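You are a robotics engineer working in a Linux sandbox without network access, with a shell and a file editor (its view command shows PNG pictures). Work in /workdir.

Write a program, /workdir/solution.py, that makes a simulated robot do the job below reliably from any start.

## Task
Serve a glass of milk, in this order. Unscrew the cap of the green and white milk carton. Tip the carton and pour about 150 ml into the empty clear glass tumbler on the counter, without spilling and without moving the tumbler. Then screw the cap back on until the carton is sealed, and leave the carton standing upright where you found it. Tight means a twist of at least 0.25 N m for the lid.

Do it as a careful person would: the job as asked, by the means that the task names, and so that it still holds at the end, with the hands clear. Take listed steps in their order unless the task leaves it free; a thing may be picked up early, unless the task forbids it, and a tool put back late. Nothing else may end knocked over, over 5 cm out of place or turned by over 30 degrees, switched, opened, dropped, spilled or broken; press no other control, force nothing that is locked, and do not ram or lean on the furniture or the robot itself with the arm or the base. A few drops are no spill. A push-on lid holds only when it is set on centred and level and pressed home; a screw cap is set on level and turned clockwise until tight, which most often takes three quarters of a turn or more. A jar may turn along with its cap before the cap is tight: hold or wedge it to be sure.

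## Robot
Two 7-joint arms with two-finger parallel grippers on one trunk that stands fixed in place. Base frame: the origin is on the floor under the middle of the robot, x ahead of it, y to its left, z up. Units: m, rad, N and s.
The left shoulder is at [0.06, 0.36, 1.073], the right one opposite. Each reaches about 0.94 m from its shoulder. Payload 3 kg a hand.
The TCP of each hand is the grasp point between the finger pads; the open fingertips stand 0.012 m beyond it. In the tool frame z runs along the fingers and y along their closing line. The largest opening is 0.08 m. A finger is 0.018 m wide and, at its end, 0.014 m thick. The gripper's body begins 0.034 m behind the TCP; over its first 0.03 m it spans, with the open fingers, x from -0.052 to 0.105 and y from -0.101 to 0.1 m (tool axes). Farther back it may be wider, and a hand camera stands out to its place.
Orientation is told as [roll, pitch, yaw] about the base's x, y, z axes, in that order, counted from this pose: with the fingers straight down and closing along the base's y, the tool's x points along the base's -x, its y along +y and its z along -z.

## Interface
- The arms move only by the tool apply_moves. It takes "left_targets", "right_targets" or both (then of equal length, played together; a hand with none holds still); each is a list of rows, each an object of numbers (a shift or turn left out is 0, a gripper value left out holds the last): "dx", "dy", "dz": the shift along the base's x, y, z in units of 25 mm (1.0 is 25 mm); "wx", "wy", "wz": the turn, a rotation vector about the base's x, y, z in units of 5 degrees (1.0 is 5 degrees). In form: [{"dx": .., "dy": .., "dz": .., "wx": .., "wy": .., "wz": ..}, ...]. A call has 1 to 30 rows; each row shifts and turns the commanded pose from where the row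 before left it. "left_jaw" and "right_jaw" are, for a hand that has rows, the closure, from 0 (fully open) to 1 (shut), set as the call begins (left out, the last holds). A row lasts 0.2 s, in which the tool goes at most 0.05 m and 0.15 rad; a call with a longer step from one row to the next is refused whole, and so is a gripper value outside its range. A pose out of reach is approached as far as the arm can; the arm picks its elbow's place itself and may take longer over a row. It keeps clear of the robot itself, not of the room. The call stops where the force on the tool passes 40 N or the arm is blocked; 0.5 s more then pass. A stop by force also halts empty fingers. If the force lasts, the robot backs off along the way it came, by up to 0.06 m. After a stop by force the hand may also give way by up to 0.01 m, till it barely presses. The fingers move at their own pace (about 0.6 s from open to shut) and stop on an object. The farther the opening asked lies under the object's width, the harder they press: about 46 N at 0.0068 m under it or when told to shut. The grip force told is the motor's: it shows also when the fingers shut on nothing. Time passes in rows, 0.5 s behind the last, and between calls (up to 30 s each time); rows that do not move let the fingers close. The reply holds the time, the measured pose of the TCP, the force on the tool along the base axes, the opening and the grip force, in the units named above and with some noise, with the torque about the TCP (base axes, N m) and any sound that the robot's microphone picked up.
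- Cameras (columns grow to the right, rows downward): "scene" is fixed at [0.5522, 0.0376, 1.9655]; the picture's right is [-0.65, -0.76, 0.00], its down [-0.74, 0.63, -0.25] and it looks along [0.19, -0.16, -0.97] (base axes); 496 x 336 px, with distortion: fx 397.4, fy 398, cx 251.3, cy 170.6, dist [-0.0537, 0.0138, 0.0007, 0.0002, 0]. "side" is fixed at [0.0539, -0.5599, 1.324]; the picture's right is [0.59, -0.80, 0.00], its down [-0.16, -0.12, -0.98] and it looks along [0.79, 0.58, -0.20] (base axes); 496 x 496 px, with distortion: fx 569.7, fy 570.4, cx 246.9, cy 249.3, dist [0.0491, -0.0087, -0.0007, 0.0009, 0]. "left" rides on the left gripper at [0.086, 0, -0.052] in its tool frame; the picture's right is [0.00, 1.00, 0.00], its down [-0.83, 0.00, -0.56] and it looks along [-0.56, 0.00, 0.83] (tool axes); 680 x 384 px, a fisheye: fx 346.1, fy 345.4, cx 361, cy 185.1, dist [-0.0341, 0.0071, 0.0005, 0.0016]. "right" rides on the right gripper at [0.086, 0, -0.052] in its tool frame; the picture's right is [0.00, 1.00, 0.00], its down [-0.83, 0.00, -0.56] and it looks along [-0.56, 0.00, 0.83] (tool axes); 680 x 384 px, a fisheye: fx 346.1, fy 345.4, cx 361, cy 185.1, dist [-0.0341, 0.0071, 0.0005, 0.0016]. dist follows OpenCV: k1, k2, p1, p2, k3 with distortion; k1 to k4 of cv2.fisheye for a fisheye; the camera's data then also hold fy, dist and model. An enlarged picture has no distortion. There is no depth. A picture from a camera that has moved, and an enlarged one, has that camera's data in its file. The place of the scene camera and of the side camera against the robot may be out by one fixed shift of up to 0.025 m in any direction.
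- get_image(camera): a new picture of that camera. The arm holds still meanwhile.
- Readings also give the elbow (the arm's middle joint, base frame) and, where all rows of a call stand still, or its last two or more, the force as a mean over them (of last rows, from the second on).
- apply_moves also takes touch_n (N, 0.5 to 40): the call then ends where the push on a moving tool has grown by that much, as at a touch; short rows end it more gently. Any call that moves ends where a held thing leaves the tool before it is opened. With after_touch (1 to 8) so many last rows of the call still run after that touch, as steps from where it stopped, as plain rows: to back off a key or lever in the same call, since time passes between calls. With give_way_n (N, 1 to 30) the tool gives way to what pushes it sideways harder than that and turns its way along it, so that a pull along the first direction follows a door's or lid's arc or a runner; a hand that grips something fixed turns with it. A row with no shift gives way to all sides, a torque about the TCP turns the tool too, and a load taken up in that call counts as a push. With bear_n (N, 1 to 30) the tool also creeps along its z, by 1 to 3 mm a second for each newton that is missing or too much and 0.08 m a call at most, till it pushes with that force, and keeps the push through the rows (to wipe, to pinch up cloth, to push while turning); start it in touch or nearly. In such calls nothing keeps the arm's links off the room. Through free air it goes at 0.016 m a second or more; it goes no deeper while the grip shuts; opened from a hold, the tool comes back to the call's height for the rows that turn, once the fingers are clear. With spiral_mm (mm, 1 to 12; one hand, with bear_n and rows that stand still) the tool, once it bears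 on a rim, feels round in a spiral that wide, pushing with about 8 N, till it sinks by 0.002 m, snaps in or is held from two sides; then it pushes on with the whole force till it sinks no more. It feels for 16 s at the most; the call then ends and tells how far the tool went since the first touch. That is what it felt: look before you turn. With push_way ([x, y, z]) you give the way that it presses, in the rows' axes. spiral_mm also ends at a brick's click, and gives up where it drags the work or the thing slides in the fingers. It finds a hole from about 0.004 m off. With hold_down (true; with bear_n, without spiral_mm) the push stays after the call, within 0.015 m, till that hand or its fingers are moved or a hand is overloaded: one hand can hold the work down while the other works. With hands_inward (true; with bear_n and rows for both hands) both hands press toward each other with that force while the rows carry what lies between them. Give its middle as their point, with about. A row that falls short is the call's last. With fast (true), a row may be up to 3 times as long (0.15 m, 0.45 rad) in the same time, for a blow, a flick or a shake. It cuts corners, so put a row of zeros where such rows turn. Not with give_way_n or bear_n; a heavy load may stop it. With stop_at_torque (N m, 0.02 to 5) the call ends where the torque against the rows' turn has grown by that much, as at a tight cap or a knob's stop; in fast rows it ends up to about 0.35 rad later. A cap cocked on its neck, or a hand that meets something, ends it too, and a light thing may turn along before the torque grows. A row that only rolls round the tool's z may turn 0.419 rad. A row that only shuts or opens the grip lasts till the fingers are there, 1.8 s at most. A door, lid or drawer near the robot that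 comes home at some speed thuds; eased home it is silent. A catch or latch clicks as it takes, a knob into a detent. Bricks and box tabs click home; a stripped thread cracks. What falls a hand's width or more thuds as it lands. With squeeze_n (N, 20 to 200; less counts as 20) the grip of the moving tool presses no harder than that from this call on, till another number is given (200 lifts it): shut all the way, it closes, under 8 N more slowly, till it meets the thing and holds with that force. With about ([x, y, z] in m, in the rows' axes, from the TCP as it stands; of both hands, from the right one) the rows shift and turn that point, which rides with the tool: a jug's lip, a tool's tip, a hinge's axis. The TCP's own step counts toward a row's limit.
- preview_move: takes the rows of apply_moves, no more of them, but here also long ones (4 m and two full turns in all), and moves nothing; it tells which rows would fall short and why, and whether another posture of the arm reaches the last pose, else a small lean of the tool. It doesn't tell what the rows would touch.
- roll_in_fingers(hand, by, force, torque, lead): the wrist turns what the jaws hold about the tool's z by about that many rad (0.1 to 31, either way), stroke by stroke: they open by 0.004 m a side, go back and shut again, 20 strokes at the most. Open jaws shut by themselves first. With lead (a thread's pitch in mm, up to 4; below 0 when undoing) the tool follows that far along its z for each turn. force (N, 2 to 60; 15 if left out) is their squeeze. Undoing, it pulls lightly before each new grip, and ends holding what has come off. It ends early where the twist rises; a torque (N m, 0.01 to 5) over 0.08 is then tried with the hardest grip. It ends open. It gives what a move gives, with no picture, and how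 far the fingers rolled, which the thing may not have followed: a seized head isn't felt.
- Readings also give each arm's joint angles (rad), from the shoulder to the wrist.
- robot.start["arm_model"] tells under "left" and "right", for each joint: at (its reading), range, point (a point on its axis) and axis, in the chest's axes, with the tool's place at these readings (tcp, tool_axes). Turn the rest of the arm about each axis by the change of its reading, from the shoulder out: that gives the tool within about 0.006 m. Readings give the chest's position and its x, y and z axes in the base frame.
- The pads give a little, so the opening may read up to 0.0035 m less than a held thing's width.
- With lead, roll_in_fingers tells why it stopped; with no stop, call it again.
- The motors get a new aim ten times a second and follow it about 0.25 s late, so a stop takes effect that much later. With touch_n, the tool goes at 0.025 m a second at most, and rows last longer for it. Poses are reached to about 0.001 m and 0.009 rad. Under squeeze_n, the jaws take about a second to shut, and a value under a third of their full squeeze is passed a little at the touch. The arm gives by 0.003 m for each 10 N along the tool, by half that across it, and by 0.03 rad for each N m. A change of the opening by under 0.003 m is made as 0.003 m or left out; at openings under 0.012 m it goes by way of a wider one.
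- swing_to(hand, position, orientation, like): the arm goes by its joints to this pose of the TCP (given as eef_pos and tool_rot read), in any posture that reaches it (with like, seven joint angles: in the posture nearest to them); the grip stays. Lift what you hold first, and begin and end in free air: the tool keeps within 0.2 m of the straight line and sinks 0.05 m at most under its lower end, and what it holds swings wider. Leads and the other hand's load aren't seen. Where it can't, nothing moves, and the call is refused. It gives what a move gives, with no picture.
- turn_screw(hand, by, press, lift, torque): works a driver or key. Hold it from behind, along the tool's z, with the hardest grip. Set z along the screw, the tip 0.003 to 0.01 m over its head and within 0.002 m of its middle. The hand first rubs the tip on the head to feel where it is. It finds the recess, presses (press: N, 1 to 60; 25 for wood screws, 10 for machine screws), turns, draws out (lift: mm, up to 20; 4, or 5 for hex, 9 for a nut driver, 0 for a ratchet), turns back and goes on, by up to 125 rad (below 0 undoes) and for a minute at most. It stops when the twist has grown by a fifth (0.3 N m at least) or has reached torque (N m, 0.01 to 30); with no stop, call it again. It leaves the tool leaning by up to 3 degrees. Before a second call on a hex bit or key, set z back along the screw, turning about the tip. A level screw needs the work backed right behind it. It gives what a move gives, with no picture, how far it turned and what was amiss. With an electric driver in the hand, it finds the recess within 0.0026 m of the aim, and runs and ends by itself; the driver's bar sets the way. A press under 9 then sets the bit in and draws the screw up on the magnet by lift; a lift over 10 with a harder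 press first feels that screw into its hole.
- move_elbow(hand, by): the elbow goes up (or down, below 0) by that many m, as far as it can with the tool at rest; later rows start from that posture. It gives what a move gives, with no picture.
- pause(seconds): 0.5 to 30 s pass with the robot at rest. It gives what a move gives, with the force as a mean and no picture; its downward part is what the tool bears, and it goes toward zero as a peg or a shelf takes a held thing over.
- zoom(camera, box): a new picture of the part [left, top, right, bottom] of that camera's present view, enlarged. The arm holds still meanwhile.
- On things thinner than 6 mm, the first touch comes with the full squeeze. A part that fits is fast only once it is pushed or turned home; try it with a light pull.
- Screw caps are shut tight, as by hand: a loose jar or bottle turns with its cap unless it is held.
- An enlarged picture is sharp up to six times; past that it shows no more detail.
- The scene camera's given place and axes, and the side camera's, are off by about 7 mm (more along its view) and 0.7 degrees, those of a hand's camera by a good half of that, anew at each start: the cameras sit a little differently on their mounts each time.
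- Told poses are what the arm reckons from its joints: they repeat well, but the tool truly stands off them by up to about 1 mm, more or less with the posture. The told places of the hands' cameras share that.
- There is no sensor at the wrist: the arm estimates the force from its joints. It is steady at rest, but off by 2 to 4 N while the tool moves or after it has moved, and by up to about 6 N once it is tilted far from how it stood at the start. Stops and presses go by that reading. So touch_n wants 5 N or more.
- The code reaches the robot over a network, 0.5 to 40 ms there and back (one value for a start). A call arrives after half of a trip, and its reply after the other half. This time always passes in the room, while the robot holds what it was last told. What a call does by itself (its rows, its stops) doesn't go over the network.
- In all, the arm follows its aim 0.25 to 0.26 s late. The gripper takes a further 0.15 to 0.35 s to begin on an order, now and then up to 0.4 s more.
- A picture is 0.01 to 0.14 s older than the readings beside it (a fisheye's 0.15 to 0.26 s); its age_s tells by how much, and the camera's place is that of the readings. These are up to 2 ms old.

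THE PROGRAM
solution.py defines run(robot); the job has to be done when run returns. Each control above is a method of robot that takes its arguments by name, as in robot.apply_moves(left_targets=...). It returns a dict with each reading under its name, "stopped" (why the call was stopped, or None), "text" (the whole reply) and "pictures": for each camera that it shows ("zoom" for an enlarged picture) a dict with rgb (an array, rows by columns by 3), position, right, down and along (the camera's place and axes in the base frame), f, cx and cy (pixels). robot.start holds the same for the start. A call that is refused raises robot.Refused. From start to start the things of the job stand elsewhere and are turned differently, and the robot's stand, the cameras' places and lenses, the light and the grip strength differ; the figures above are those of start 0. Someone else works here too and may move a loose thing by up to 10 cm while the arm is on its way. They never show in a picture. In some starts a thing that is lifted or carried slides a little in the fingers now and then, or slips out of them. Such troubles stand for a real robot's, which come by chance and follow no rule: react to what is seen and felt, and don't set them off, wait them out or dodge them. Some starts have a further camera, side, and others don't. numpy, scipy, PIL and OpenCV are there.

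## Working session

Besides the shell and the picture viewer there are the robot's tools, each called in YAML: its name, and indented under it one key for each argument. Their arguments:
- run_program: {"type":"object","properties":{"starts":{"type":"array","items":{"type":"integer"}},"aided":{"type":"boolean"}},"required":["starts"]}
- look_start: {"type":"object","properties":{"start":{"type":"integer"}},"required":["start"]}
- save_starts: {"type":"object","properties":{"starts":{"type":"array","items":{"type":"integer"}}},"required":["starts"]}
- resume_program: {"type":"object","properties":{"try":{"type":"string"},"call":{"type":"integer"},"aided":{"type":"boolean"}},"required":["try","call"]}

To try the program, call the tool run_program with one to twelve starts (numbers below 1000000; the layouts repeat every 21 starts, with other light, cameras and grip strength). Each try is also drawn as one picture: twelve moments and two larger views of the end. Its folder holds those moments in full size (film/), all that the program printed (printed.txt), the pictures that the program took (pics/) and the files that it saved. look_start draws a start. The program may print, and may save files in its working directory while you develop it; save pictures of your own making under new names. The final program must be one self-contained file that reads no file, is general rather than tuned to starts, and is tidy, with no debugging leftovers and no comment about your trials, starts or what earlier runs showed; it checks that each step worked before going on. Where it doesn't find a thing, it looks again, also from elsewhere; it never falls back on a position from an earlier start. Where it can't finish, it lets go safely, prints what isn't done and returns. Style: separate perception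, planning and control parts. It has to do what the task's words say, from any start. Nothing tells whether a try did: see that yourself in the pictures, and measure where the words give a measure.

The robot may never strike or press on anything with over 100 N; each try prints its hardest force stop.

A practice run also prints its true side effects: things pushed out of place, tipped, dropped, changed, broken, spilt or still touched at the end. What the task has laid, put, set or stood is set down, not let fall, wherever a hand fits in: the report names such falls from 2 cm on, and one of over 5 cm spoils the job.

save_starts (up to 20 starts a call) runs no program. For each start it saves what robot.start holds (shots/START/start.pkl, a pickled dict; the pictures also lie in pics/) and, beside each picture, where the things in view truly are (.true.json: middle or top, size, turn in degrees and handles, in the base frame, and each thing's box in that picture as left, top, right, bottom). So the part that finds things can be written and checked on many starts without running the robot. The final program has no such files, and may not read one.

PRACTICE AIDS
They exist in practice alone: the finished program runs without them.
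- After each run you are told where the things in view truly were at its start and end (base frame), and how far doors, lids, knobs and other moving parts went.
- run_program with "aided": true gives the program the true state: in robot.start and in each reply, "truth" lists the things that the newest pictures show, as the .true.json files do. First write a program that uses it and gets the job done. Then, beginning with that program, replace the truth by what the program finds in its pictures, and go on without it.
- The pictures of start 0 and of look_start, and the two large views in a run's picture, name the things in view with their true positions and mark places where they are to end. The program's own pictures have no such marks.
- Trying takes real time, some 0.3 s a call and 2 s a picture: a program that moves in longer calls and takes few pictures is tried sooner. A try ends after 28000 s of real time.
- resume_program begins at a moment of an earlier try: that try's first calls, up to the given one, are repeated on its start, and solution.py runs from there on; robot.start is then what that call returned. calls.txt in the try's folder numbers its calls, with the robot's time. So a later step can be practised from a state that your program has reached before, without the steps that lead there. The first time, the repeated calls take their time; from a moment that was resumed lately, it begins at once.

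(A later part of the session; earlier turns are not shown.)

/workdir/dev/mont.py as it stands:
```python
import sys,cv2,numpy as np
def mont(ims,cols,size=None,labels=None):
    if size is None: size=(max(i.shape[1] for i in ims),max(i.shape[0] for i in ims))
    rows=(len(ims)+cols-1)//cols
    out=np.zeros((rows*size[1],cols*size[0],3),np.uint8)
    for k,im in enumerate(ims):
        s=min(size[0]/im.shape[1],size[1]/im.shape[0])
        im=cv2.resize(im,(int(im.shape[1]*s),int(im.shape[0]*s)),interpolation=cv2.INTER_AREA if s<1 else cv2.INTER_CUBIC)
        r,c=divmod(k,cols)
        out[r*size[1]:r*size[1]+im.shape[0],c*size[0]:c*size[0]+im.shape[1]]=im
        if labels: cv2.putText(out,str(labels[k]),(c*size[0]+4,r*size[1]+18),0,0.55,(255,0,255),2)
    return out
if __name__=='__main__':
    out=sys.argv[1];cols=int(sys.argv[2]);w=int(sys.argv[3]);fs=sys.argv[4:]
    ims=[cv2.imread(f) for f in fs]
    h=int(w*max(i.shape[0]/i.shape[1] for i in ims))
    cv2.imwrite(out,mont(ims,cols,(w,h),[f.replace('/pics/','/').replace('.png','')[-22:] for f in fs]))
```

run_program:
  starts: [262,272,273,274,275,276,277,278,279,280,281,282]

```text
start 262: the program ran to its end; ended at 345 s after 235 calls; force stops 0; side effects: none; picture: runs/052_start262/film.png
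truly, at the start (base frame, m): milk carton middle [0.846, 0.066, 1.016], turned -100.0 degrees; tumbler middle [0.788, -0.258, 0.946], turned -96.0 degrees
truly, at the end (base frame, m): milk carton middle [0.837, 0.066, 1.016], turned -100.0 degrees; tumbler middle [0.788, -0.258, 0.946], turned -96.0 degrees
truly, parts that move: microwave door turns from 0 (shut) to 100 (open) degrees: 0 at the start, 0 to 0 on the way, 0 at the end; microwave power dial turns from 0 (shut) to 180 (open) degrees: 180 at the start, 180 to 180 on the way, 180 at the end; microwave timer dial turns from 0 (shut) to 300 (open) degrees: 0 at the start, 0 to 0 on the way, 0 at the end; microwave turntable turns from 0 (shut) to 90 (open) degrees: 0 at the start, 0 to 0 on the way, 0 at the end
The glass holds about 153 ml.

start 272: the program ran to its end; ended at 329 s after 232 calls; force stops 0; side effects: none; picture: runs/052_start272/film.png
truly, at the start (base frame, m): milk carton middle [0.781, 0.103, 1.016], turned 84.0 degrees; tumbler middle [0.808, -0.237, 0.946], turned -113.0 degrees; lid middle [0.781, 0.103, 1.131], turned 84.0 degrees; microwave power dial middle [0.9, -0.354, 1.094], turned to 180.0 degrees (shut 0.0, open 180.0); microwave door middle [0.928, -0.124, 1.041], turned to 0.0 degrees (shut 0.0, open 100.0)
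truly, at the end (base frame, m): milk carton middle [0.781, 0.104, 1.016], turned 84.0 degrees; tumbler middle [0.808, -0.237, 0.946], turned -113.0 degrees
truly, parts that move: microwave power dial turns from 0 (shut) to 180 (open) degrees: 180 at the start, 180 to 180 on the way, 180 at the end; microwave door turns from 0 (shut) to 100 (open) degrees: 0 at the start, 0 to 0 on the way, 0 at the end; microwave timer dial turns from 0 (shut) to 300 (open) degrees: 0 at the start, 0 to 0 on the way, 0 at the end; microwave turntable turns from 0 (shut) to 90 (open) degrees: 0 at the start, 0 to 0 on the way, 0 at the end
The glass holds about 158 ml.

start 273: the program ran to its end; ended at 466 s after 300 calls; force stops 0; side effects: none; picture: runs/052_start273/film.png
truly, at the start (base frame, m): milk carton middle [0.795, 0.083, 1.016], turned -10.0 degrees; tumbler middle [0.811, -0.273, 0.946], turned 152.0 degrees; lid middle [0.795, 0.083, 1.131], turned -10.0 degrees
truly, at the end (base frame, m): milk carton middle [0.786, 0.084, 1.016], turned -10.0 degrees; tumbler middle [0.811, -0.273, 0.946], turned 152.0 degrees
truly, parts that move: microwave door turns from 0 (shut) to 100 (open) degrees: 0 at the start, 0 to 0 on the way, 0 at the end; microwave power dial turns from 0 (shut) to 180 (open) degrees: 180 at the start, 180 to 180 on the way, 180 at the end; microwave timer dial turns from 0 (shut) to 300 (open) degrees: 0 at the start, 0 to 0 on the way, 0 at the end; microwave turntable turns from 0 (shut) to 90 (open) degrees: 0 at the start, 0 to 0 on the way, 0 at the end
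An attempt to pour the milk was broken off: what the right hand held has slipped.
The glass holds about 153 ml.

start 274: the program ran to its end; ended at 324 s after 224 calls; force stops 0; side effects: none; picture: runs/052_start274/film.png
truly, at the start (base frame, m): milk carton middle [0.739, 0.147, 1.016], turned -105.0 degrees; tumbler middle [0.734, -0.162, 0.946], turned -100.0 degrees; lid middle [0.739, 0.147, 1.131], turned -105.0 degrees
truly, at the end (base frame, m): milk carton middle [0.739, 0.147, 1.016], turned -106.0 degrees; tumbler middle [0.734, -0.162, 0.946], turned -100.0 degrees
truly, parts that move: microwave door turns from 0 (shut) to 100 (open) degrees: 0 at the start, 0 to 0 on the way, 0 at the end; microwave power dial turns from 0 (shut) to 180 (open) degrees: 180 at the start, 180 to 180 on the way, 180 at the end; microwave timer dial turns from 0 (shut) to 300 (open) degrees: 0 at the start, 0 to 0 on the way, 0 at the end; microwave turntable turns from 0 (shut) to 90 (open) degrees: 0 at the start, 0 to 0 on the way, 0 at the end
The glass holds about 153 ml.

start 275: the program ran to its end; ended at 309 s after 217 calls; force stops 0; side effects: none; picture: runs/052_start275/film.png
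truly, at the start (base frame, m): milk carton middle [0.743, -0.019, 1.016], turned 15.0 degrees; tumbler middle [0.779, -0.161, 0.946], turned -161.0 degrees; lid middle [0.743, -0.019, 1.131], turned 15.0 degrees
truly, at the end (base frame, m): milk carton middle [0.745, -0.019, 1.016], turned 15.0 degrees; tumbler middle [0.779, -0.161, 0.946], turned -161.0 degrees
truly, parts that move: microwave door turns from 0 (shut) to 100 (open) degrees: 0 at the start, 0 to 0 on the way, 0 at the end; microwave power dial turns from 0 (shut) to 180 (open) degrees: 180 at the start, 180 to 180 on the way, 180 at the end; microwave timer dial turns from 0 (shut) to 300 (open) degrees: 0 at the start, 0 to 0 on the way, 0 at the end; microwave turntable turns from 0 (shut) to 90 (open) degrees: 0 at the start, 0 to 0 on the way, 0 at the end
The glass holds about 151 ml.

start 276: the program ran to its end; ended at 320 s after 217 calls; force stops 0; side effects: none; picture: runs/052_start276/film.png
truly, at the start (base frame, m): milk carton middle [0.843, 0.102, 1.016], turned -129.0 degrees; tumbler middle [0.856, -0.163, 0.946], turned -151.0 degrees
truly, at the end (base frame, m): milk carton middle [0.845, 0.103, 1.016], turned -129.0 degrees; tumbler middle [0.856, -0.163, 0.946], turned -151.0 degrees
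truly, parts that move: microwave door turns from 0 (shut) to 100 (open) degrees: 0 at the start, 0 to 0 on the way, 0 at the end; microwave power dial turns from 0 (shut) to 180 (open) degrees: 180 at the start, 180 to 180 on the way, 180 at the end; microwave timer dial turns from 0 (shut) to 300 (open) degrees: 0 at the start, 0 to 0 on the way, 0 at the end; microwave turntable turns from 0 (shut) to 90 (open) degrees: 0 at the start, 0 to 0 on the way, 0 at the end
The glass holds about 146 ml.

start 277: the program ran to its end; ended at 320 s after 229 calls; force stops 0; side effects: none; picture: runs/052_start277/film.png
truly, at the start (base frame, m): milk carton middle [0.823, -0.092, 1.016], turned 81.0 degrees; tumbler middle [0.691, -0.015, 0.946], turned 76.0 degrees; lid middle [0.823, -0.092, 1.131], turned 81.0 degrees; microwave power dial middle [0.85, -0.404, 1.094], turned to 180.0 degrees (shut 0.0, open 180.0)
truly, at the end (base frame, m): milk carton middle [0.824, -0.092, 1.016], turned 80.0 degrees; tumbler middle [0.691, -0.015, 0.946], turned 76.0 degrees
truly, parts that move: microwave power dial turns from 0 (shut) to 180 (open) degrees: 180 at the start, 180 to 180 on the way, 180 at the end; microwave door turns from 0 (shut) to 100 (open) degrees: 0 at the start, 0 to 0 on the way, 0 at the end; microwave timer dial turns from 0 (shut) to 300 (open) degrees: 0 at the start, 0 to 0 on the way, 0 at the end; microwave turntable turns from 0 (shut) to 90 (open) degrees: 0 at the start, 0 to 0 on the way, 0 at the end
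The glass holds about 156 ml.

start 278: the program ran to its end; ended at 422 s after 277 calls; force stops 0; side effects: none; picture: runs/052_start278/film.png
truly, at the start (base frame, m): milk carton middle [0.809, 0.068, 1.016], turned -107.0 degrees; tumbler middle [0.779, -0.157, 0.946], turned 60.0 degrees; lid middle [0.809, 0.068, 1.131], turned -107.0 degrees
truly, at the end (base frame, m): milk carton middle [0.799, 0.073, 1.016], turned -107.0 degrees; tumbler middle [0.779, -0.157, 0.946], turned 60.0 degrees
truly, parts that move: microwave door turns from 0 (shut) to 100 (open) degrees: 0 at the start, 0 to 0 on the way, 0 at the end; microwave power dial turns from 0 (shut) to 180 (open) degrees: 180 at the start, 180 to 180 on the way, 180 at the end; microwave timer dial turns from 0 (shut) to 300 (open) degrees: 0 at the start, 0 to 0 on the way, 0 at the end; microwave turntable turns from 0 (shut) to 90 (open) degrees: 0 at the start, 0 to 0 on the way, 0 at the end
An attempt to unscrew the cap was broken off: what the right hand held has slipped.
The glass holds about 156 ml.

start 279: the program ran to its end; ended at 324 s after 225 calls; force stops 0; side effects: none; picture: runs/052_start279/film.png
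truly, at the start (base frame, m): milk carton middle [0.928, 0.106, 1.016], turned -171.0 degrees; tumbler middle [0.918, -0.121, 0.946], turned -162.0 degrees
truly, at the end (base frame, m): milk carton middle [0.929, 0.105, 1.016], turned -171.0 degrees; tumbler middle [0.918, -0.121, 0.946], turned -162.0 degrees
truly, parts that move: microwave door turns from 0 (shut) to 100 (open) degrees: 0 at the start, 0 to 0 on the way, 0 at the end; microwave power dial turns from 0 (shut) to 180 (open) degrees: 180 at the start, 180 to 180 on the way, 180 at the end; microwave timer dial turns from 0 (shut) to 300 (open) degrees: 0 at the start, 0 to 0 on the way, 0 at the end; microwave turntable turns from 0 (shut) to 90 (open) degrees: 0 at the start, 0 to 0 on the way, 0 at the end
The glass holds about 151 ml.

start 280: the program ran to its end; ended at 321 s after 237 calls; force stops 0; side effects: none; picture: runs/052_start280/film.png
truly, at the start (base frame, m): milk carton middle [0.819, 0.094, 1.016], turned 69.0 degrees; tumbler middle [0.81, -0.198, 0.946], turned -62.0 degrees; lid middle [0.819, 0.094, 1.131], turned 69.0 degrees
truly, at the end (base frame, m): milk carton middle [0.816, 0.096, 1.016], turned 69.0 degrees; tumbler middle [0.81, -0.198, 0.946], turned -62.0 degrees
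truly, parts that move: microwave door turns from 0 (shut) to 100 (open) degrees: 0 at the start, 0 to 0 on the way, 0 at the end; microwave power dial turns from 0 (shut) to 180 (open) degrees: 180 at the start, 180 to 180 on the way, 180 at the end; microwave timer dial turns from 0 (shut) to 300 (open) degrees: 0 at the start, 0 to 0 on the way, 0 at the end; microwave turntable turns from 0 (shut) to 90 (open) degrees: 0 at the start, 0 to 0 on the way, 0 at the end
The glass holds about 156 ml.

start 281: the program ran to its end; ended at 309 s after 216 calls; force stops 0; side effects: none; picture: runs/052_start281/film.png
truly, at the start (base frame, m): milk carton middle [0.748, -0.02, 1.016], turned 40.0 degrees; tumbler middle [0.691, -0.211, 0.946], turned 178.0 degrees; lid middle [0.748, -0.02, 1.131], turned 40.0 degrees; microwave power dial middle [0.85, -0.454, 1.094], turned to 180.0 degrees (shut 0.0, open 180.0); microwave door middle [0.878, -0.224, 1.041], turned to 0.0 degrees (shut 0.0, open 100.0); microwave timer dial middle [0.85, -0.454, 0.997], turned to 0.0 degrees (shut 0.0, open 300.0)
truly, at the end (base frame, m): milk carton middle [0.748, -0.021, 1.016], turned 40.0 degrees; tumbler middle [0.691, -0.211, 0.946], turned 178.0 degrees
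truly, parts that move: microwave power dial turns from 0 (shut) to 180 (open) degrees: 180 at the start, 180 to 180 on the way, 180 at the end; microwave door turns from 0 (shut) to 100 (open) degrees: 0 at the start, 0 to 0 on the way, 0 at the end; microwave timer dial turns from 0 (shut) to 300 (open) degrees: 0 at the start, 0 to 0 on the way, 0 at the end; microwave turntable turns from 0 (shut) to 90 (open) degrees: 0 at the start, 0 to 0 on the way, 0 at the end
The glass holds about 154 ml.

start 282: the program ran to its end; ended at 316 s after 216 calls; force stops 0; side effects: none; picture: runs/052_start282/film.png
truly, at the start (base frame, m): milk carton middle [0.743, -0.109, 1.016], turned -36.0 degrees; tumbler middle [0.873, -0.241, 0.946], turned 46.0 degrees; lid middle [0.743, -0.109, 1.131], turned -36.0 degrees
truly, at the end (base frame, m): milk carton middle [0.743, -0.107, 1.016], turned -37.0 degrees; tumbler middle [0.873, -0.241, 0.946], turned 46.0 degrees
truly, parts that move: microwave door turns from 0 (shut) to 100 (open) degrees: 0 at the start, 0 to 0 on the way, 0 at the end; microwave power dial turns from 0 (shut) to 180 (open) degrees: 180 at the start, 180 to 180 on the way, 180 at the end; microwave timer dial turns from 0 (shut) to 300 (open) degrees: 0 at the start, 0 to 0 on the way, 0 at the end; microwave turntable turns from 0 (shut) to 90 (open) degrees: 0 at the start, 0 to 0 on the way, 0 at the end
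The glass holds about 147 ml.
```

View /workdir/runs/052_start273/film.png

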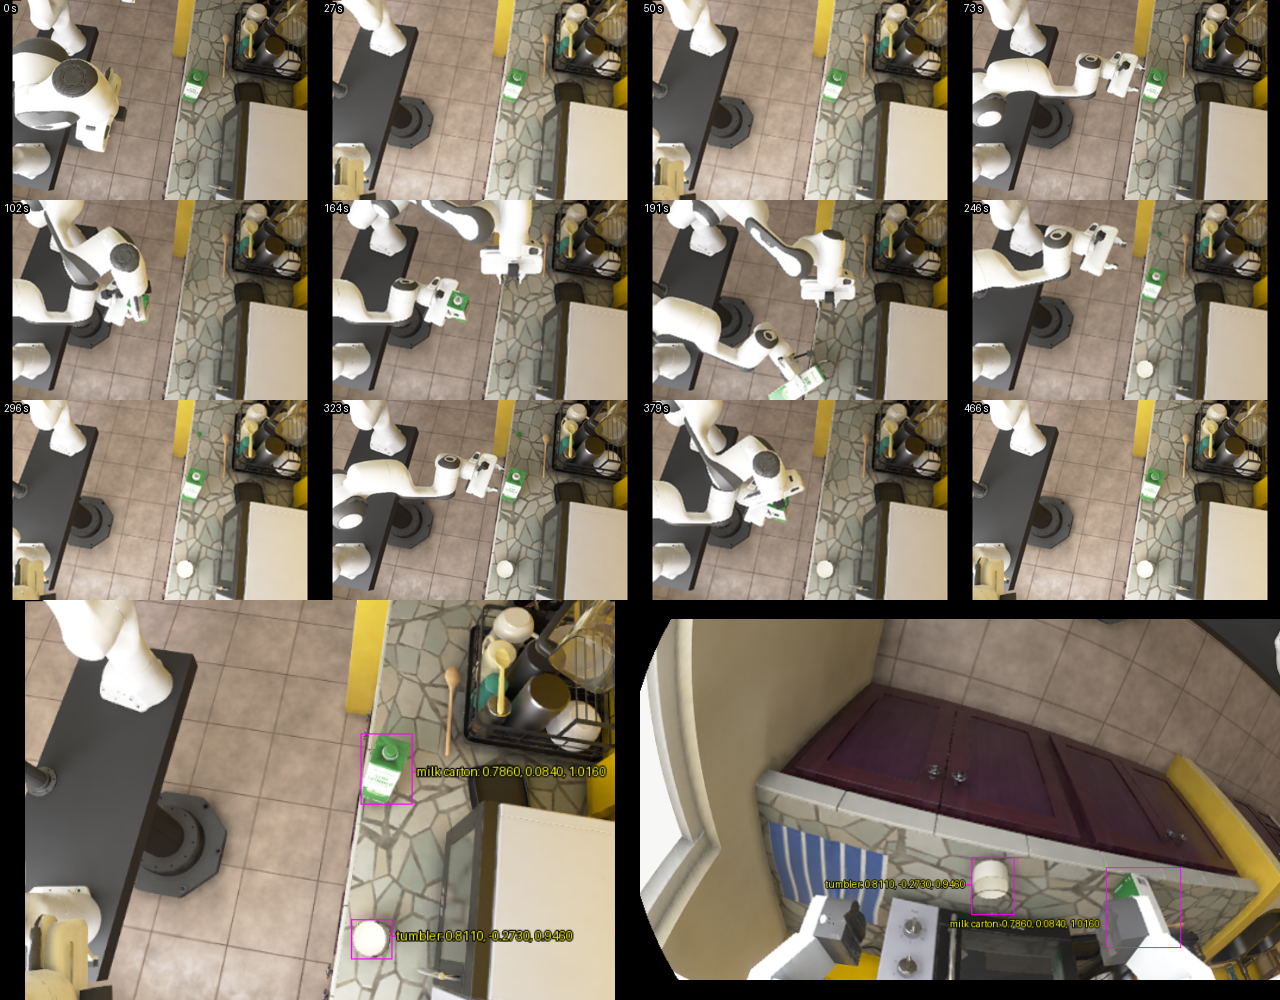

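```bash
cd /workdir; ls runs/052_start273 runs/052_start273/film; ls runs/052_start273/pics | wc -l; cat /tmp/mont.py; head -c 1500 runs/052_start273/calls.txt; ls dev | tr '\n' ' '
```

```text
runs/052_start273:
calls.txt
film
film.png
pics
printed.txt
solution.py

runs/052_start273/film:
00_0s.png
01_27s.png
02_50s.png
03_73s.png
04_102s.png
05_164s.png
06_191s.png
07_246s.png
08_296s.png
09_323s.png
10_379s.png
11_466s.png
196
import sys,cv2,numpy as np,glob,os
d=sys.argv[1]; ims=[]
for n in sys.argv[2:]:
    f=glob.glob(f'{d}/pics/{int(n):03d}_*.png')[0]; im=cv2.imread(f)
    im=cv2.resize(im,(int(im.shape[1]*300/im.shape[0]),300)); im=np.pad(im,((0,0),(0,532-im.shape[1]),(0,0)))
    cv2.putText(im,os.path.basename(f),(5,20),0,0.7,(0,0,255),2); ims.append(im)
while len(ims)%3: ims.append(np.zeros_like(ims[0]))
cv2.imwrite('/workdir/v/m_'+d[-3:]+'.png',np.vstack([np.hstack(ims[i:i+3]) for i in range(0,len(ims),3)]))
1 2.2 s apply_moves
2 4.5 s apply_moves
3 4.5 s get_image
4 6.9 s apply_moves
5 6.9 s get_image
6 8.9 s apply_moves
7 8.9 s get_image
8 11.7 s apply_moves
9 11.7 s get_image
10 18.0 s apply_moves
11 18.0 s get_image
12 20.4 s apply_moves
13 20.4 s get_image
14 26.6 s apply_moves
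15 27.9 s swing_to
16 30.2 s apply_moves
17 30.3 s get_image
18 32.2 s apply_moves
19 32.3 s get_image
20 35.0 s apply_moves
21 35.0 s get_image
22 41.4 s apply_moves
23 41.4 s get_image
24 43.8 s apply_moves
25 43.8 s get_image
26 49.9 s apply_moves
27 51.3 s swing_to
28 65.8 s apply_moves
29 68.7 s swing_to
30 68.7 s get_image
31 70.8 s apply_moves
32 70.9 s get_image
33 70.9 s get_image
34 72.7 s apply_moves
35 72.7 s get_image
36 75.1 s apply_moves
37 76.4 s apply_moves
38 76.4 s get_image
39 77.9 s apply_moves
40 77.9 s get_image
41 80.4 s apply_moves
42 80.5 s get_image
43 82.5 s apply_moves
44 85.9 s apply_moves
45 85.9 s get_image
46 87.6 s apply_moves
47 87.6 s get_image
48 88.8 s apply_moves
49 92.4 s apply_moves
50 92.4 s get_image
51 96.5 s apply_moves
52 96.5 s get_image
53 102.1 s apply_moves
54 102.1 s get_image
55 102.2 s get_image
56 104.8 s apply_moves
57 107.0 s apply_moves
58 137.9 s roll_in_fingers
59 139.8 s apply_moves
60 140.7 s apply_moves
61 144.4 s apply_moves
62 146.8 s apply_moves
63 148.9 s apply_moves
64 151.6 s apply_moves
65 152.7 s apply_moves
66 154.1 s apply_moves
67 154.1 s get_image
68 154.8 s apply_moves
69 156.4 s apply_moves
70 159.7 s apply_moves
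71 163.6 s apagain.py base.py build.sh cal.pkl capdrop.py ctl.py drag.py dump.py dump2.py e1.py e2.py e3.py gauges.pkl hands.py lib.py log.py mock.py mont.py necks.pkl pitch.py prof0.pkl prof1.pkl seat.py seat0.py sum.sh t1.py t10.py t11.py t12.py t13.py t14.py t15.py t16.py t17.py t18.py t19.py t2.py t20.py t21.py t22.py t23.py t24.py t25.py t26.py t27.py t28.py t29.py t3.py t30.py t31.py t32.py t33.py t34.py t35.py t36.py t37.py t38.py t39.py t4.py t40.py t41.py t42.py t43.py t44.py t45.py t46.py t47.py t48.py t49.py t5.py t50.py t51.py t52.py t53.py t6.py t60.py t61.py t7.py t70.py t71.py t72.py t73.py t74.py t75.py t76.py t8.py t9.py x1.py 
```

```bash
cd /workdir/runs; sed -n 71,200p 052_start273/calls.txt | awk '{printf "%s:%s:%s ", $1,$2,substr($4,1,5)}'; echo; ls 052_start273/pics/*.png | xargs -n1 basename | tr '\n' ' '; echo; echo; sed -n 28,110p 052_start278/calls.txt | awk '{printf "%s:%s:%s ", $1,$2,substr($4,1,5)}'; echo; ls 052_start278/pics/*.png | xargs -n1 basename | tr '\n' ' '
python - <<'E'
import cv2,glob,numpy as np
ims=[]
for d in sorted(glob.glob('/workdir/runs/052_*')):
    im=cv2.imread(d+'/film.png')[600:1000,0:640]; im=cv2.resize(im,(480,300)); cv2.putText(im,d[-3:],(5,25),0,.8,(0,0,255),2); ims.append(im)
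cv2.imwrite('/workdir/v/ends_052.png',np.vstack([np.hstack(ims[i:i+3]) for i in range(0,12,3)]))
E
```

```text
71:163.6:apply 72:163.6:get_i 73:165.4:apply 74:165.4:get_i 75:170.0:apply 76:170.0:get_i 77:172.5:apply 78:172.5:get_i 79:175.4:apply 80:175.5:get_i 81:175.7:get_i 82:177.4:apply 83:177.4:get_i 84:179.6:apply 85:179.6:get_i 86:181.8:apply 87:181.9:get_i 88:183.6:apply 89:183.7:get_i 90:184.8:apply 91:184.8:get_i 92:186.0:apply 93:186.0:get_i 94:186.1:get_i 95:187.4:apply 96:187.4:get_i 97:188.2:apply 98:188.2:get_i 99:188.9:apply 100:189.0:get_i 101:189.0:get_i 102:189.9:apply 103:189.9:get_i 104:190.7:apply 105:190.7:get_i 106:191.4:apply 107:191.5:get_i 108:191.5:get_i 109:192.4:apply 110:192.4:get_i 111:193.1:apply 112:193.2:get_i 113:193.9:apply 114:193.9:get_i 115:194.0:get_i 116:194.9:apply 117:194.9:get_i 118:195.7:apply 119:195.7:get_i 120:196.4:apply 121:196.5:get_i 122:197.2:apply 123:197.2:get_i 124:198.0:apply 125:198.0:get_i 126:198.8:apply 127:198.8:get_i 128:199.6:apply 129:199.6:get_i 130:200.3:apply 131:200.4:get_i 132:201.1:apply 133:201.2:get_i 134:201.9:apply 135:202.0:get_i 136:202.7:apply 137:202.8:get_i 138:205.2:apply 139:206.7:pause 140:206.8:get_i 141:208.5:apply 142:210.2:apply 143:212.0:apply 144:212.0:get_i 145:215.1:apply 146:215.1:get_i 147:216.7:apply 148:218.6:apply 149:222.6:apply 150:223.6:swing 151:224.8:apply 152:225.6:apply 153:226.3:apply 154:232.8:apply 155:233.8:apply 156:237.7:apply 157:238.9:apply 158:240.4:apply 159:241.5:apply 160:244.1:apply 161:244.1:get_i 162:246.1:apply 163:249.0:swing 164:249.7:apply 165:250.7:apply 166:250.7:get_i 167:253.0:apply 168:253.1:get_i 169:255.0:apply 170:255.1:get_i 171:257.8:apply 172:257.8:get_i 173:264.2:apply 174:264.2:get_i 175:266.6:apply 176:266.6:get_i 177:272.7:apply 178:274.1:swing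 179:276.4:apply 180:276.5:get_i 181:278.4:apply 182:278.4:get_i 183:281.2:apply 184:281.2:get_i 185:287.6:apply 186:287.6:get_i 187:289.9:apply 188:290.0:get_i 189:296.1:apply 190:297.5:swing 191:315.9:apply 192:318.8:swing 193:318.8:get_i 194:321.0:apply 195:321.0:get_i 196:321.1:get_i 197:322.9:apply 198:322.9:get_i 199:325.2:apply 200:326.9:apply 
000_left.png 000_right.png 000_scene.png 000_side.png 003_scene.png 005_left.png 007_left.png 010_left.png 013_left.png 015_left.png 020_right.png 023_right.png 025_right.png 028_right.png 030_right.png 037_scene.png 039_right.png 040_scene.png 042_scene.png 045_right.png 048_right.png 050_right.png 054_right.png 056_right.png 060_right.png 062_left.png 065_left.png 066_right.png 080_left.png 087_left.png 089_left.png 091_right.png 094_left.png 096_right.png 097_left.png 099_right.png 101_right.png 104_left.png 106_left.png 108_left.png 110_left.png 111_right.png 113_left.png 115_left.png 117_left.png 118_right.png 120_left.png 122_left.png 125_left.png 126_right.png 128_left.png 130_left.png 132_left.png 133_right.png 135_left.png 137_left.png 139_left.png 141_left.png 143_left.png 145_left.png 147_left.png 149_left.png 151_left.png 154_left.png 156_left.png 159_left.png 163_right.png 166_right.png 182_right.png 188_scene.png 190_left.png 192_left.png 194_left.png 197_left.png 199_left.png 203_right.png 206_right.png 208_right.png 210_right.png 212_right.png 219_scene.png 221_right.png 222_scene.png 224_scene.png 227_right.png 229_right.png 231_right.png 233_right.png 235_right.png 240_left.png 252_right.png 254_left.png 256_left.png 257_right.png 322_right.png 324_right.png 326_right.png 330_right.png 

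28:68.3:apply 29:72.0:swing 30:72.0:get_i 31:74.2:apply 32:74.2:get_i 33:74.3:get_i 34:76.0:apply 35:76.0:get_i 36:78.4:apply 37:80.0:apply 38:80.1:get_i 39:82.7:apply 40:82.7:get_i 41:84.7:apply 42:85.5:apply 43:86.2:apply 44:87.3:apply 45:88.1:apply 46:88.8:apply 47:89.6:apply 48:92.2:apply 49:93.1:apply 50:94.8:apply 51:95.9:apply 52:98.6:apply 53:98.7:get_i 54:100.8:apply 55:104.2:swing 56:104.9:apply 57:105.7:apply 58:105.7:get_i 59:108.0:apply 60:108.0:get_i 61:110.0:apply 62:110.0:get_i 63:112.7:apply 64:112.8:get_i 65:119.1:apply 66:119.1:get_i 67:121.5:apply 68:121.5:get_i 69:127.6:apply 70:129.1:swing 71:131.5:apply 72:131.5:get_i 73:133.4:apply 74:133.5:get_i 75:136.2:apply 76:136.2:get_i 77:142.6:apply 78:142.6:get_i 79:144.9:apply 80:145.0:get_i 81:151.1:apply 82:152.5:swing 83:168.4:apply 84:171.9:swing 85:172.0:get_i 86:174.1:apply 87:174.1:get_i 88:174.2:get_i 89:175.9:apply 90:175.9:get_i 91:178.3:apply 92:179.9:apply 93:179.9:get_i 94:181.4:apply 95:181.4:get_i 96:183.3:apply 97:183.3:get_i 98:185.2:apply 99:185.2:get_i 100:187.1:apply 101:189.8:apply 102:189.8:get_i 103:190.7:apply 104:190.7:get_i 105:191.6:apply 106:194.7:apply 107:194.8:get_i 108:199.0:apply 109:199.1:get_i 110:204.6:apply 
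000_left.png 000_right.png 000_scene.png 000_side.png 003_scene.png 005_left.png 007_left.png 010_left.png 013_left.png 015_left.png 020_right.png 023_right.png 025_right.png 028_right.png 030_right.png 037_scene.png 039_right.png 040_scene.png 042_scene.png 045_right.png 048_right.png 064_right.png 070_scene.png 072_left.png 074_left.png 077_left.png 080_left.png 082_left.png 087_right.png 089_right.png 092_right.png 094_right.png 097_right.png 103_scene.png 105_right.png 106_scene.png 108_scene.png 111_right.png 113_right.png 115_right.png 118_right.png 121_right.png 123_right.png 126_right.png 129_left.png 131_left.png 132_right.png 147_left.png 152_left.png 155_left.png 157_right.png 159_left.png 161_right.png 162_left.png 164_right.png 166_right.png 169_left.png 171_left.png 173_left.png 175_left.png 176_right.png 178_left.png 180_left.png 182_left.png 183_right.png 185_left.png 187_left.png 189_left.png 190_right.png 192_left.png 194_left.png 196_left.png 198_left.png 200_left.png 202_left.png 205_left.png 207_left.png 209_left.png 211_left.png 213_left.png 215_left.png 218_left.png 222_right.png 225_right.png 227_right.png 233_left.png 246_right.png 248_left.png 250_left.png 251_right.png 298_right.png 301_right.png 303_right.png 307_right.png 
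```

View /workdir/v/ends_052.png

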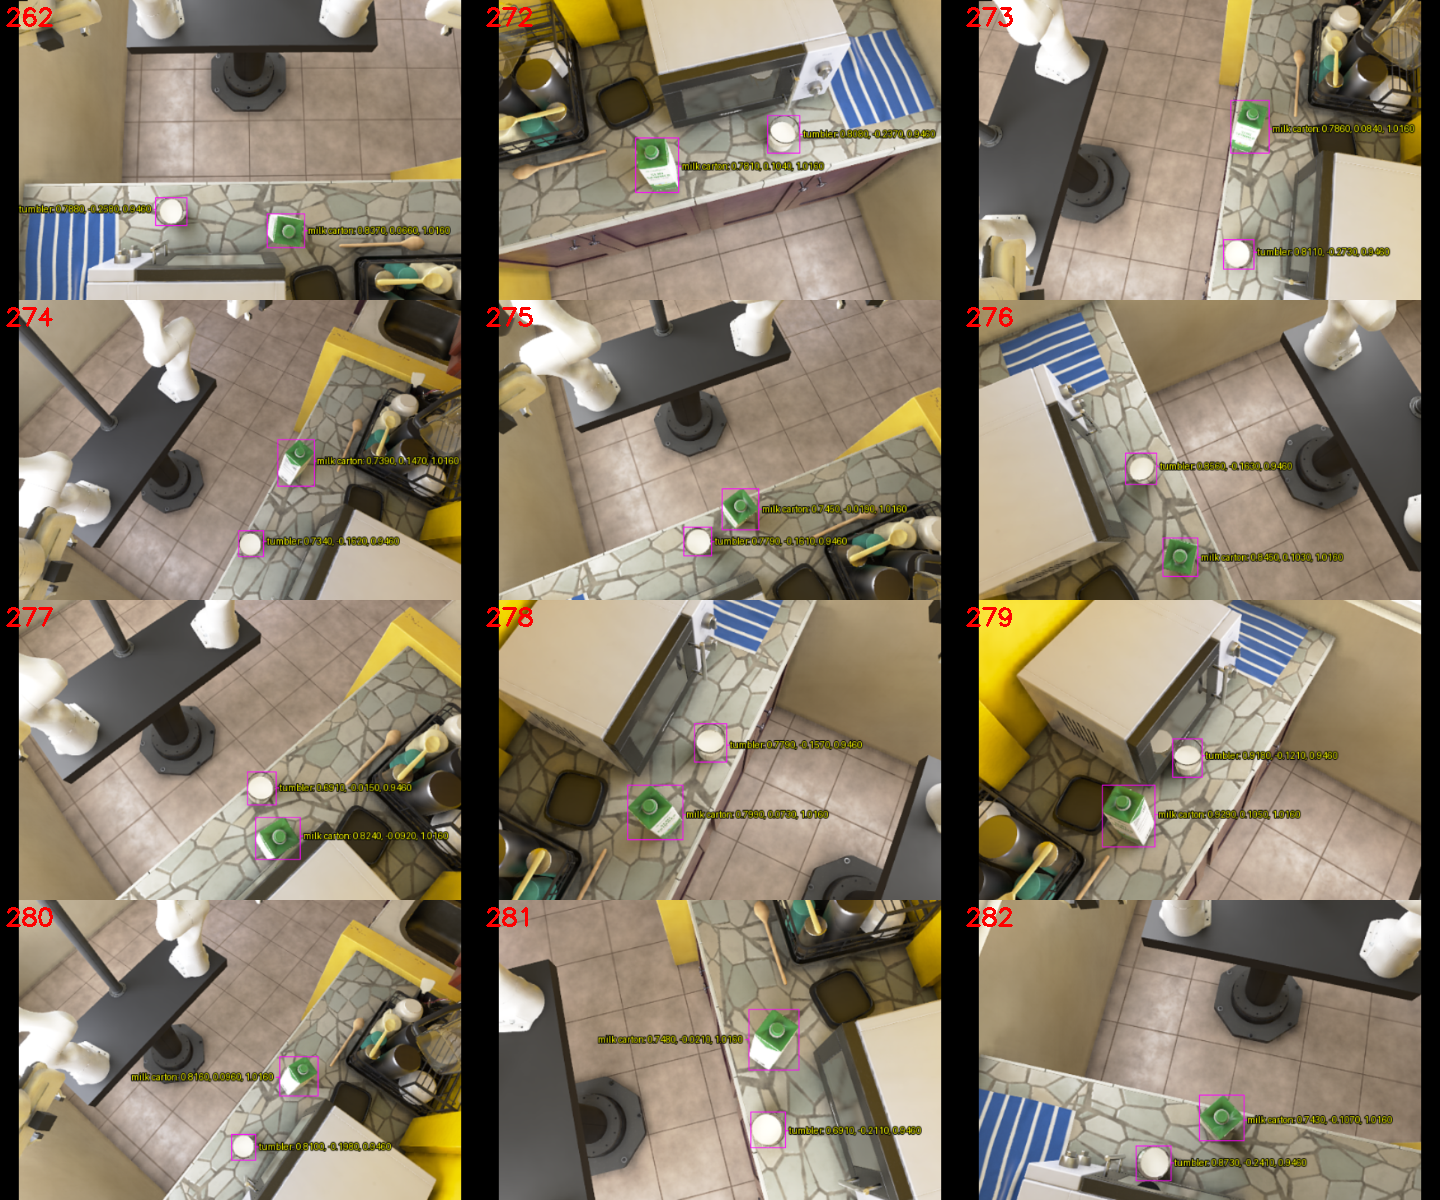

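```bash
cd /workdir/runs; python /tmp/mont.py 052_start273 48 96 133 163 166 182; python /tmp/mont.py 052_start278 45 48 64 111 113 115 118 121 123; cd ..; python - <<'E'
import cv2,numpy as np
cv2.imwrite('v/slips_052.png',np.vstack([cv2.imread('v/m_273.png'),cv2.imread('v/m_278.png')]))
E
```

```text
(no output)
```

View /workdir/v/slips_052.png

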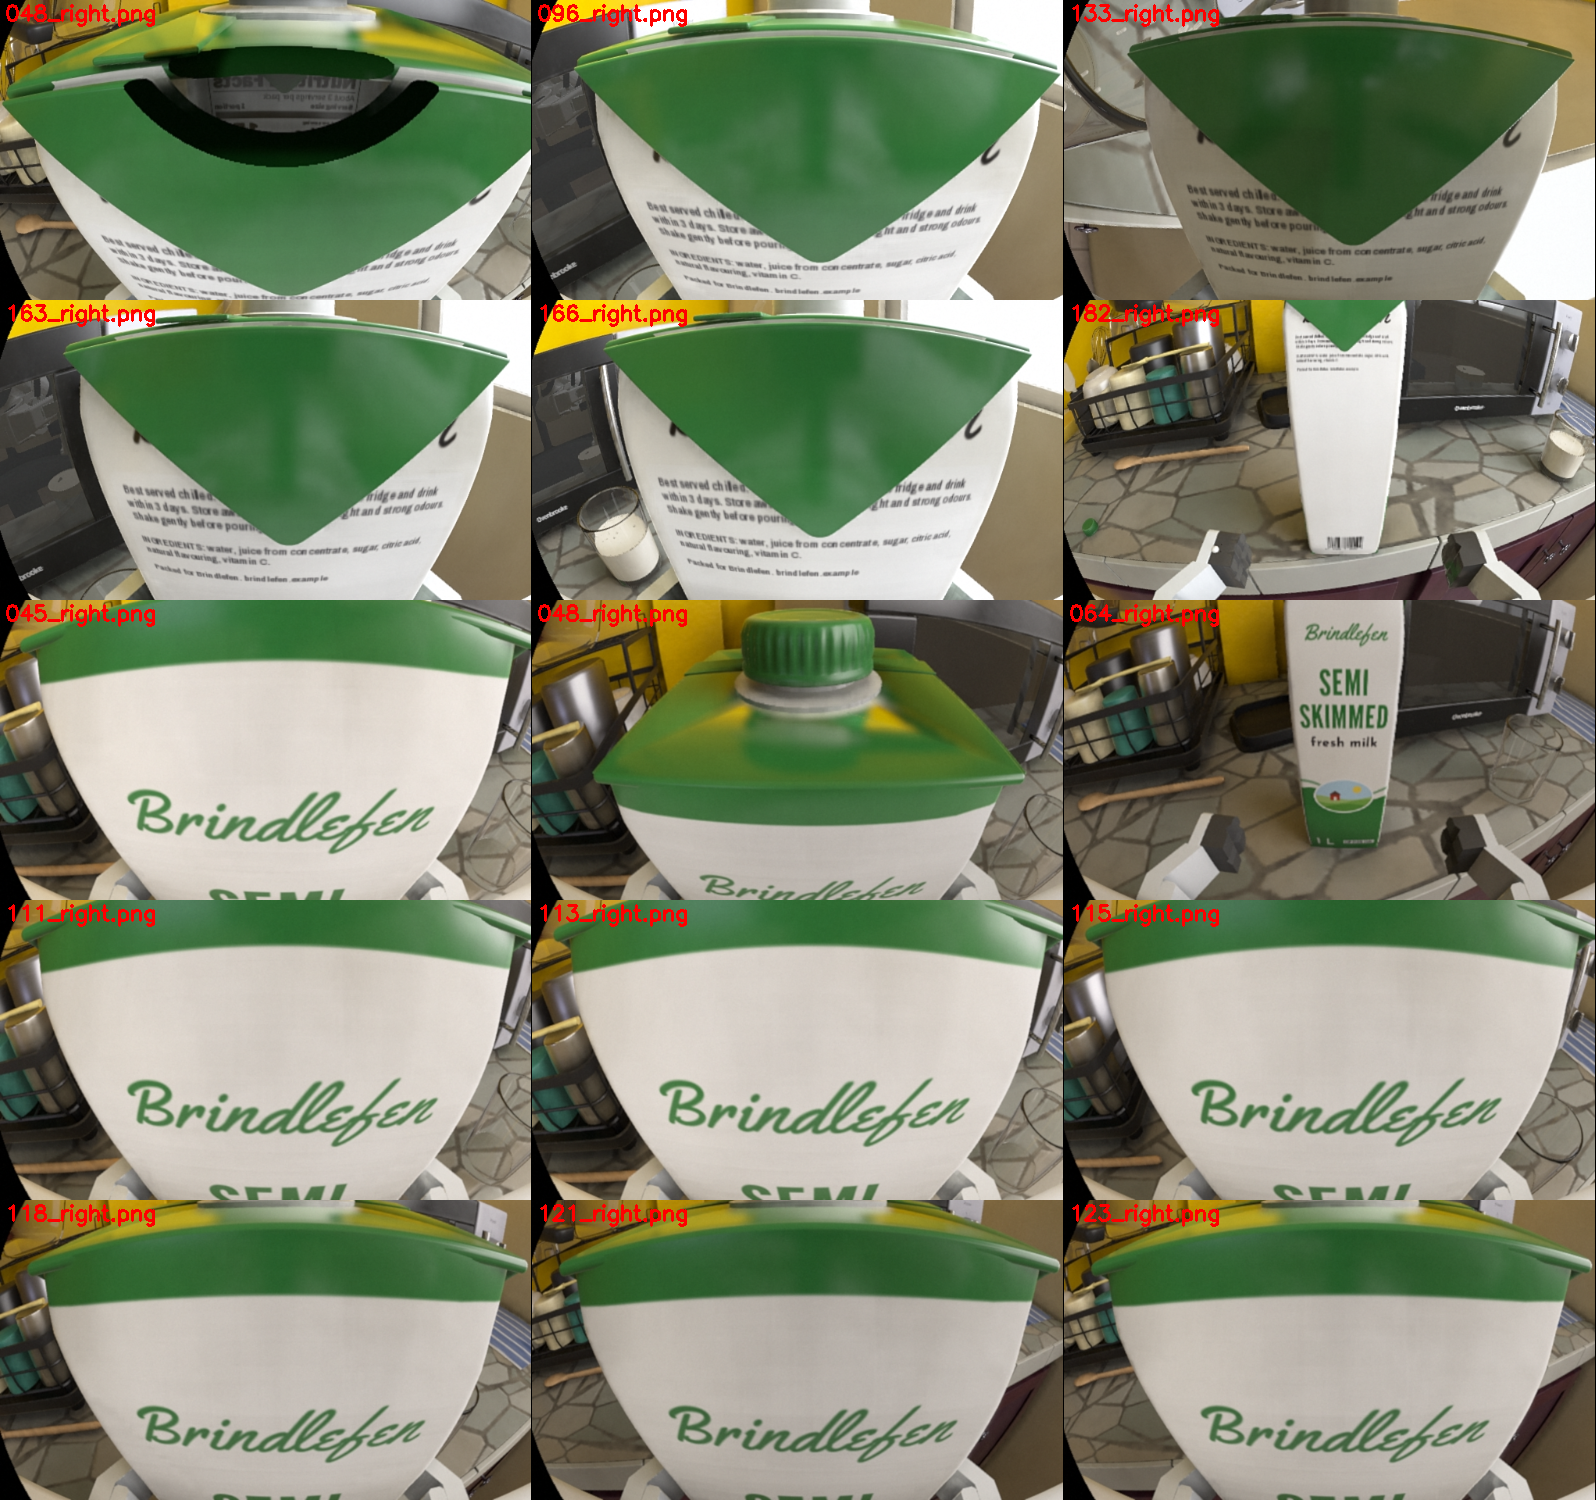

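```bash
cd /workdir; grep -n "class GripWatch" -A 75 src/b_see.py; grep -n "def slid" -A 12 src/*.py; cat runs/052_start273/pics/045_right.json | head -c 900; echo; sed -n 1,30p dev/t72.py; cd runs; python /tmp/mont.py 052_start273 45 48 50 54 56 60 66 91 96 99 101 111
```

```text
322:class GripWatch:
323-    """Follows how the carton slides in the fingers, by the print on the face that the holder's camera sees."""
324-
325-    BLURS = (8.0, 3.0, 1.2)
326-    SCALE = np.array([0.001, 0.001, 0.015, 0.0005])
327-
328-    def __init__(self, view, grasp, neck):
329-        self.first, self.grasp, self.slide, self.marks = view, grasp, np.zeros(4), None
330-        share = np.random.default_rng(0).random((30000, 3))
331-        self.face = neck - [NECK_HEIGHT - 0.16, 0.031, CARTON_SIDE / 2] + share * [0.058, 0.062, 0]
332-        self.learn(view.picture)
333-
334-    def learn(self, picture):
335-        """Takes the marks of the print from a picture that shows the carton at its present slide."""
336-        view, places = self.first, in_base(self.grasp, slid(self.face, self.slide))[None]
337-        sound = view.shows(view.project(places))[0] & (np.linalg.norm(places[0] - view.position, axis=1) > 0.026)
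338-        self.marks = []
339-        for sigma in self.BLURS:
340-            values = view.sample(self._ink(View(picture), sigma), places)[0][0]
341-            bold = np.abs(values) > np.percentile(np.abs(values[sound]), 70)
342-            keep = np.flatnonzero(sound & bold)[:int(6000 / sigma)]
343-            self.marks.append((self.face[keep], values[keep]))
344-
345-    @staticmethod
346-    def _ink(view, sigma):
347-        paper = view.rgb.min(2)
348-        return blur(paper, sigma) - blur(paper, 3 * sigma)
349-
350-    def _likeness(self, ink, marks, slides):
351-        points, values = marks
352-        places = slid(points, np.atleast_2d(slides)) @ pose_axes(self.grasp).T + self.grasp[:3]
353-        now, seen = self.first.sample(ink, places)
354-        now = now * seen
355-        return now @ values / np.sqrt(np.sum(now ** 2, 1) * (values @ values) + 1e-9)
356-
357-    def _refine(self, levels, slide):
358-        """The slide that matches best near a guess, and its likeness, through ever sharper levels."""
359-        for ink, marks, sigma in levels:
360-            simplex = slide / self.SCALE + np.vstack([np.zeros(4), np.eye(4)]) * sigma / 8
361-            fit = optimize.minimize(lambda p: -self._likeness(ink, marks, p * self.SCALE)[0], simplex[0],
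362-                                    method="Nelder-Mead", options=dict(initial_simplex=simplex, xatol=0.03, fatol=1e-3))
363-            slide = fit.x * self.SCALE
364-        return slide, -fit.fun
365-
366-    def update(self, picture):
367-        """Measures the slide in a new picture, and returns how well the print matches (0 to 1)."""
368-        levels = [(self._ink(View(picture), sigma), marks, sigma) for marks, sigma in zip(self.marks, self.BLURS)]
369-        fits = [self._refine(levels[-1:], self.slide)]
370-        if fits[0][1] < 0.85:
371-            steps = np.array(list(itertools.product(np.arange(-12, 3, 1.5), (-2, 0, 2), np.arange(-6, 7, 1.5), [0])))
372-            tried = self.slide + steps * self.SCALE
373-            far = tried[np.argmax(self._likeness(*levels[0][:2], tried))]
374-            fits += [self._refine(levels[1:], self.slide), self._refine(levels, self.slide), self._refine(levels, far)]
375-        self.slide, likeness = max(fits, key=lambda fit: fit[1])
376-        return likeness
377-
378-
379-def facing_arc(centre, radius, view, first, last, count):
380-    """Stretches of a level circle, between two angles (degrees) counted from the side that faces the camera."""
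381-    line = view.position - centre
382-    angles = np.arctan2(line[1], line[0]) + np.radians(np.linspace(first, last, 6 * count))
383-    return (centre + radius * heading(angles)).reshape(count, 6, 3)
384-
385-
386-def find_spout(views, guess, capped):
387-    """Middle of the top of the upright carton's neck, from the white flange on the green top; and the fit's quality."""
388-    def outline(neck, view):
389-        inner = (facing_arc(neck - CAP_SKIRT * UP, CAP_RADIUS, view, -65, 65, 5) if capped
390-                 else facing_arc(neck, NECK_RADIUS, view, 125, 235, 5))
391-        points = np.concatenate([facing_arc(neck - FLANGE_DROP * UP, FLANGE_RADIUS, view, -100, 100, 10), inner])
392-        return points, np.ones(len(points), bool)
393-
394-    shifts = level_grid((-0.015, -0.015), (0.015, 0.015), 0, 0.00075).reshape(-1, 3)
395-    contrast = 0
396-    for view, (margin, sign) in itertools.product(views, ((0.0012, 1), (-0.0012, -1))):
397-        ring = facing_arc(guess - FLANGE_DROP * UP, FLANGE_RADIUS + margin, view, -100, 100, 6).reshape(-1, 3)
src/b_see.py:314:def slid(points, slide):
src/b_see.py-315-    """Tool-frame points of the carton after a slide: up, forward, a turn about the closing line, and aside."""
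src/b_see.py-316-    up, forward, angle, aside = np.moveaxis(np.asarray(slide, float), -1, 0)[..., None]
src/b_see.py-317-    x, y, z = np.atleast_2d(points).T
src/b_see.py-318-    cos, sin = np.cos(angle), np.sin(angle)
src/b_see.py-319-    return np.stack([x * cos + z * sin + up, y + aside, z * cos - x * sin + forward], -1)
src/b_see.py-320-
src/b_see.py-321-
src/b_see.py-322-class GripWatch:
src/b_see.py-323-    """Follows how the carton slides in the fingers, by the print on the face that the holder's camera sees."""
src/b_see.py-324-
src/b_see.py-325-    BLURS = (8.0, 3.0, 1.2)
src/b_see.py-326-    SCALE = np.array([0.001, 0.001, 0.015, 0.0005])
{"position": [0.74, 0.093, 1.1261], "right": [-0.1699, -0.9855, 0.0002], "down": [-0.5536, 0.0952, -0.8273], "along": [0.8153, -0.1406, -0.5618], "f": 346.1, "cx": 361.0, "cy": 185.1, "fy": 345.4, "dist": [-0.0341, 0.0071, 0.0005, 0.0016], "model": "fisheye", "age_s": 0.256}
from lib import *
run,S=sys.argv[1],int(sys.argv[2]); D=f'/workdir/runs/{run}_start{S}/pics/'
def pic(f):
    p=json.load(open(f[:-4]+'.json')); p['rgb']=cv2.imread(f)[...,::-1]; return p
d,_=load(S%21); P=Planner(d)
F=sorted(f for f in glob.glob(D+'*.png') if 'left' in f[-9:] or 'right' in f[-10:])[2:]
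pictures=[(f.split('_')[-1][:-4],pic(f)) for f in F[:10]]
mounts,views,spots=calibrate(pictures)
(x,y,yaw),q=find_carton(views); carton=np.array([x,y,.9]); yaw=wrapped(yaw,np.pi/2)
glass,m=find_glass(views,carton_corners(carton,yaw))
sc=Scene(find_edge(views,spots),carton,yaw,glass,spots); plan=P.plan(sc,HANDS); h=plan.holder; o=OTHER[h]
H=[f for f in F[10:] if h in f[-10:] and int(os.path.basename(f)[:3])<int(sys.argv[3])]
W=GripWatch(View(pic(H[1]),mounts[h]),plan.reach[2],plan.neck); cur=np.zeros(4)
for f in H[2:]:
    p=pic(f); q=W.update(p); ends=plan.neck-[[0,0,0],[NECK_HEIGHT,0,0]]
    moved=np.linalg.norm(slid(ends,W.slide)-slid(ends,cur),axis=1).max()>.002
    if moved and q>.45: W.learn(p); cur=W.slide
    print(os.path.basename(f),f'q={q:.2f}',W.slide[:2]*1000,round(np.degrees(W.slide[2]),1),moved)
if len(sys.argv)>4:
    L=[f for f in F if o in f[-10:] and int(sys.argv[4])<=int(os.path.basename(f)[:3])<=int(sys.argv[5])]
    G=LevelGauge(View(pic(L[0]),mounts[o]),glass); most=0
    for f in L[1:]:
        l,c=G.read(pic(f),most+65); most=max(most,l) if c>.35 else most; print(os.path.basename(f),round(l),round(c,2))
```

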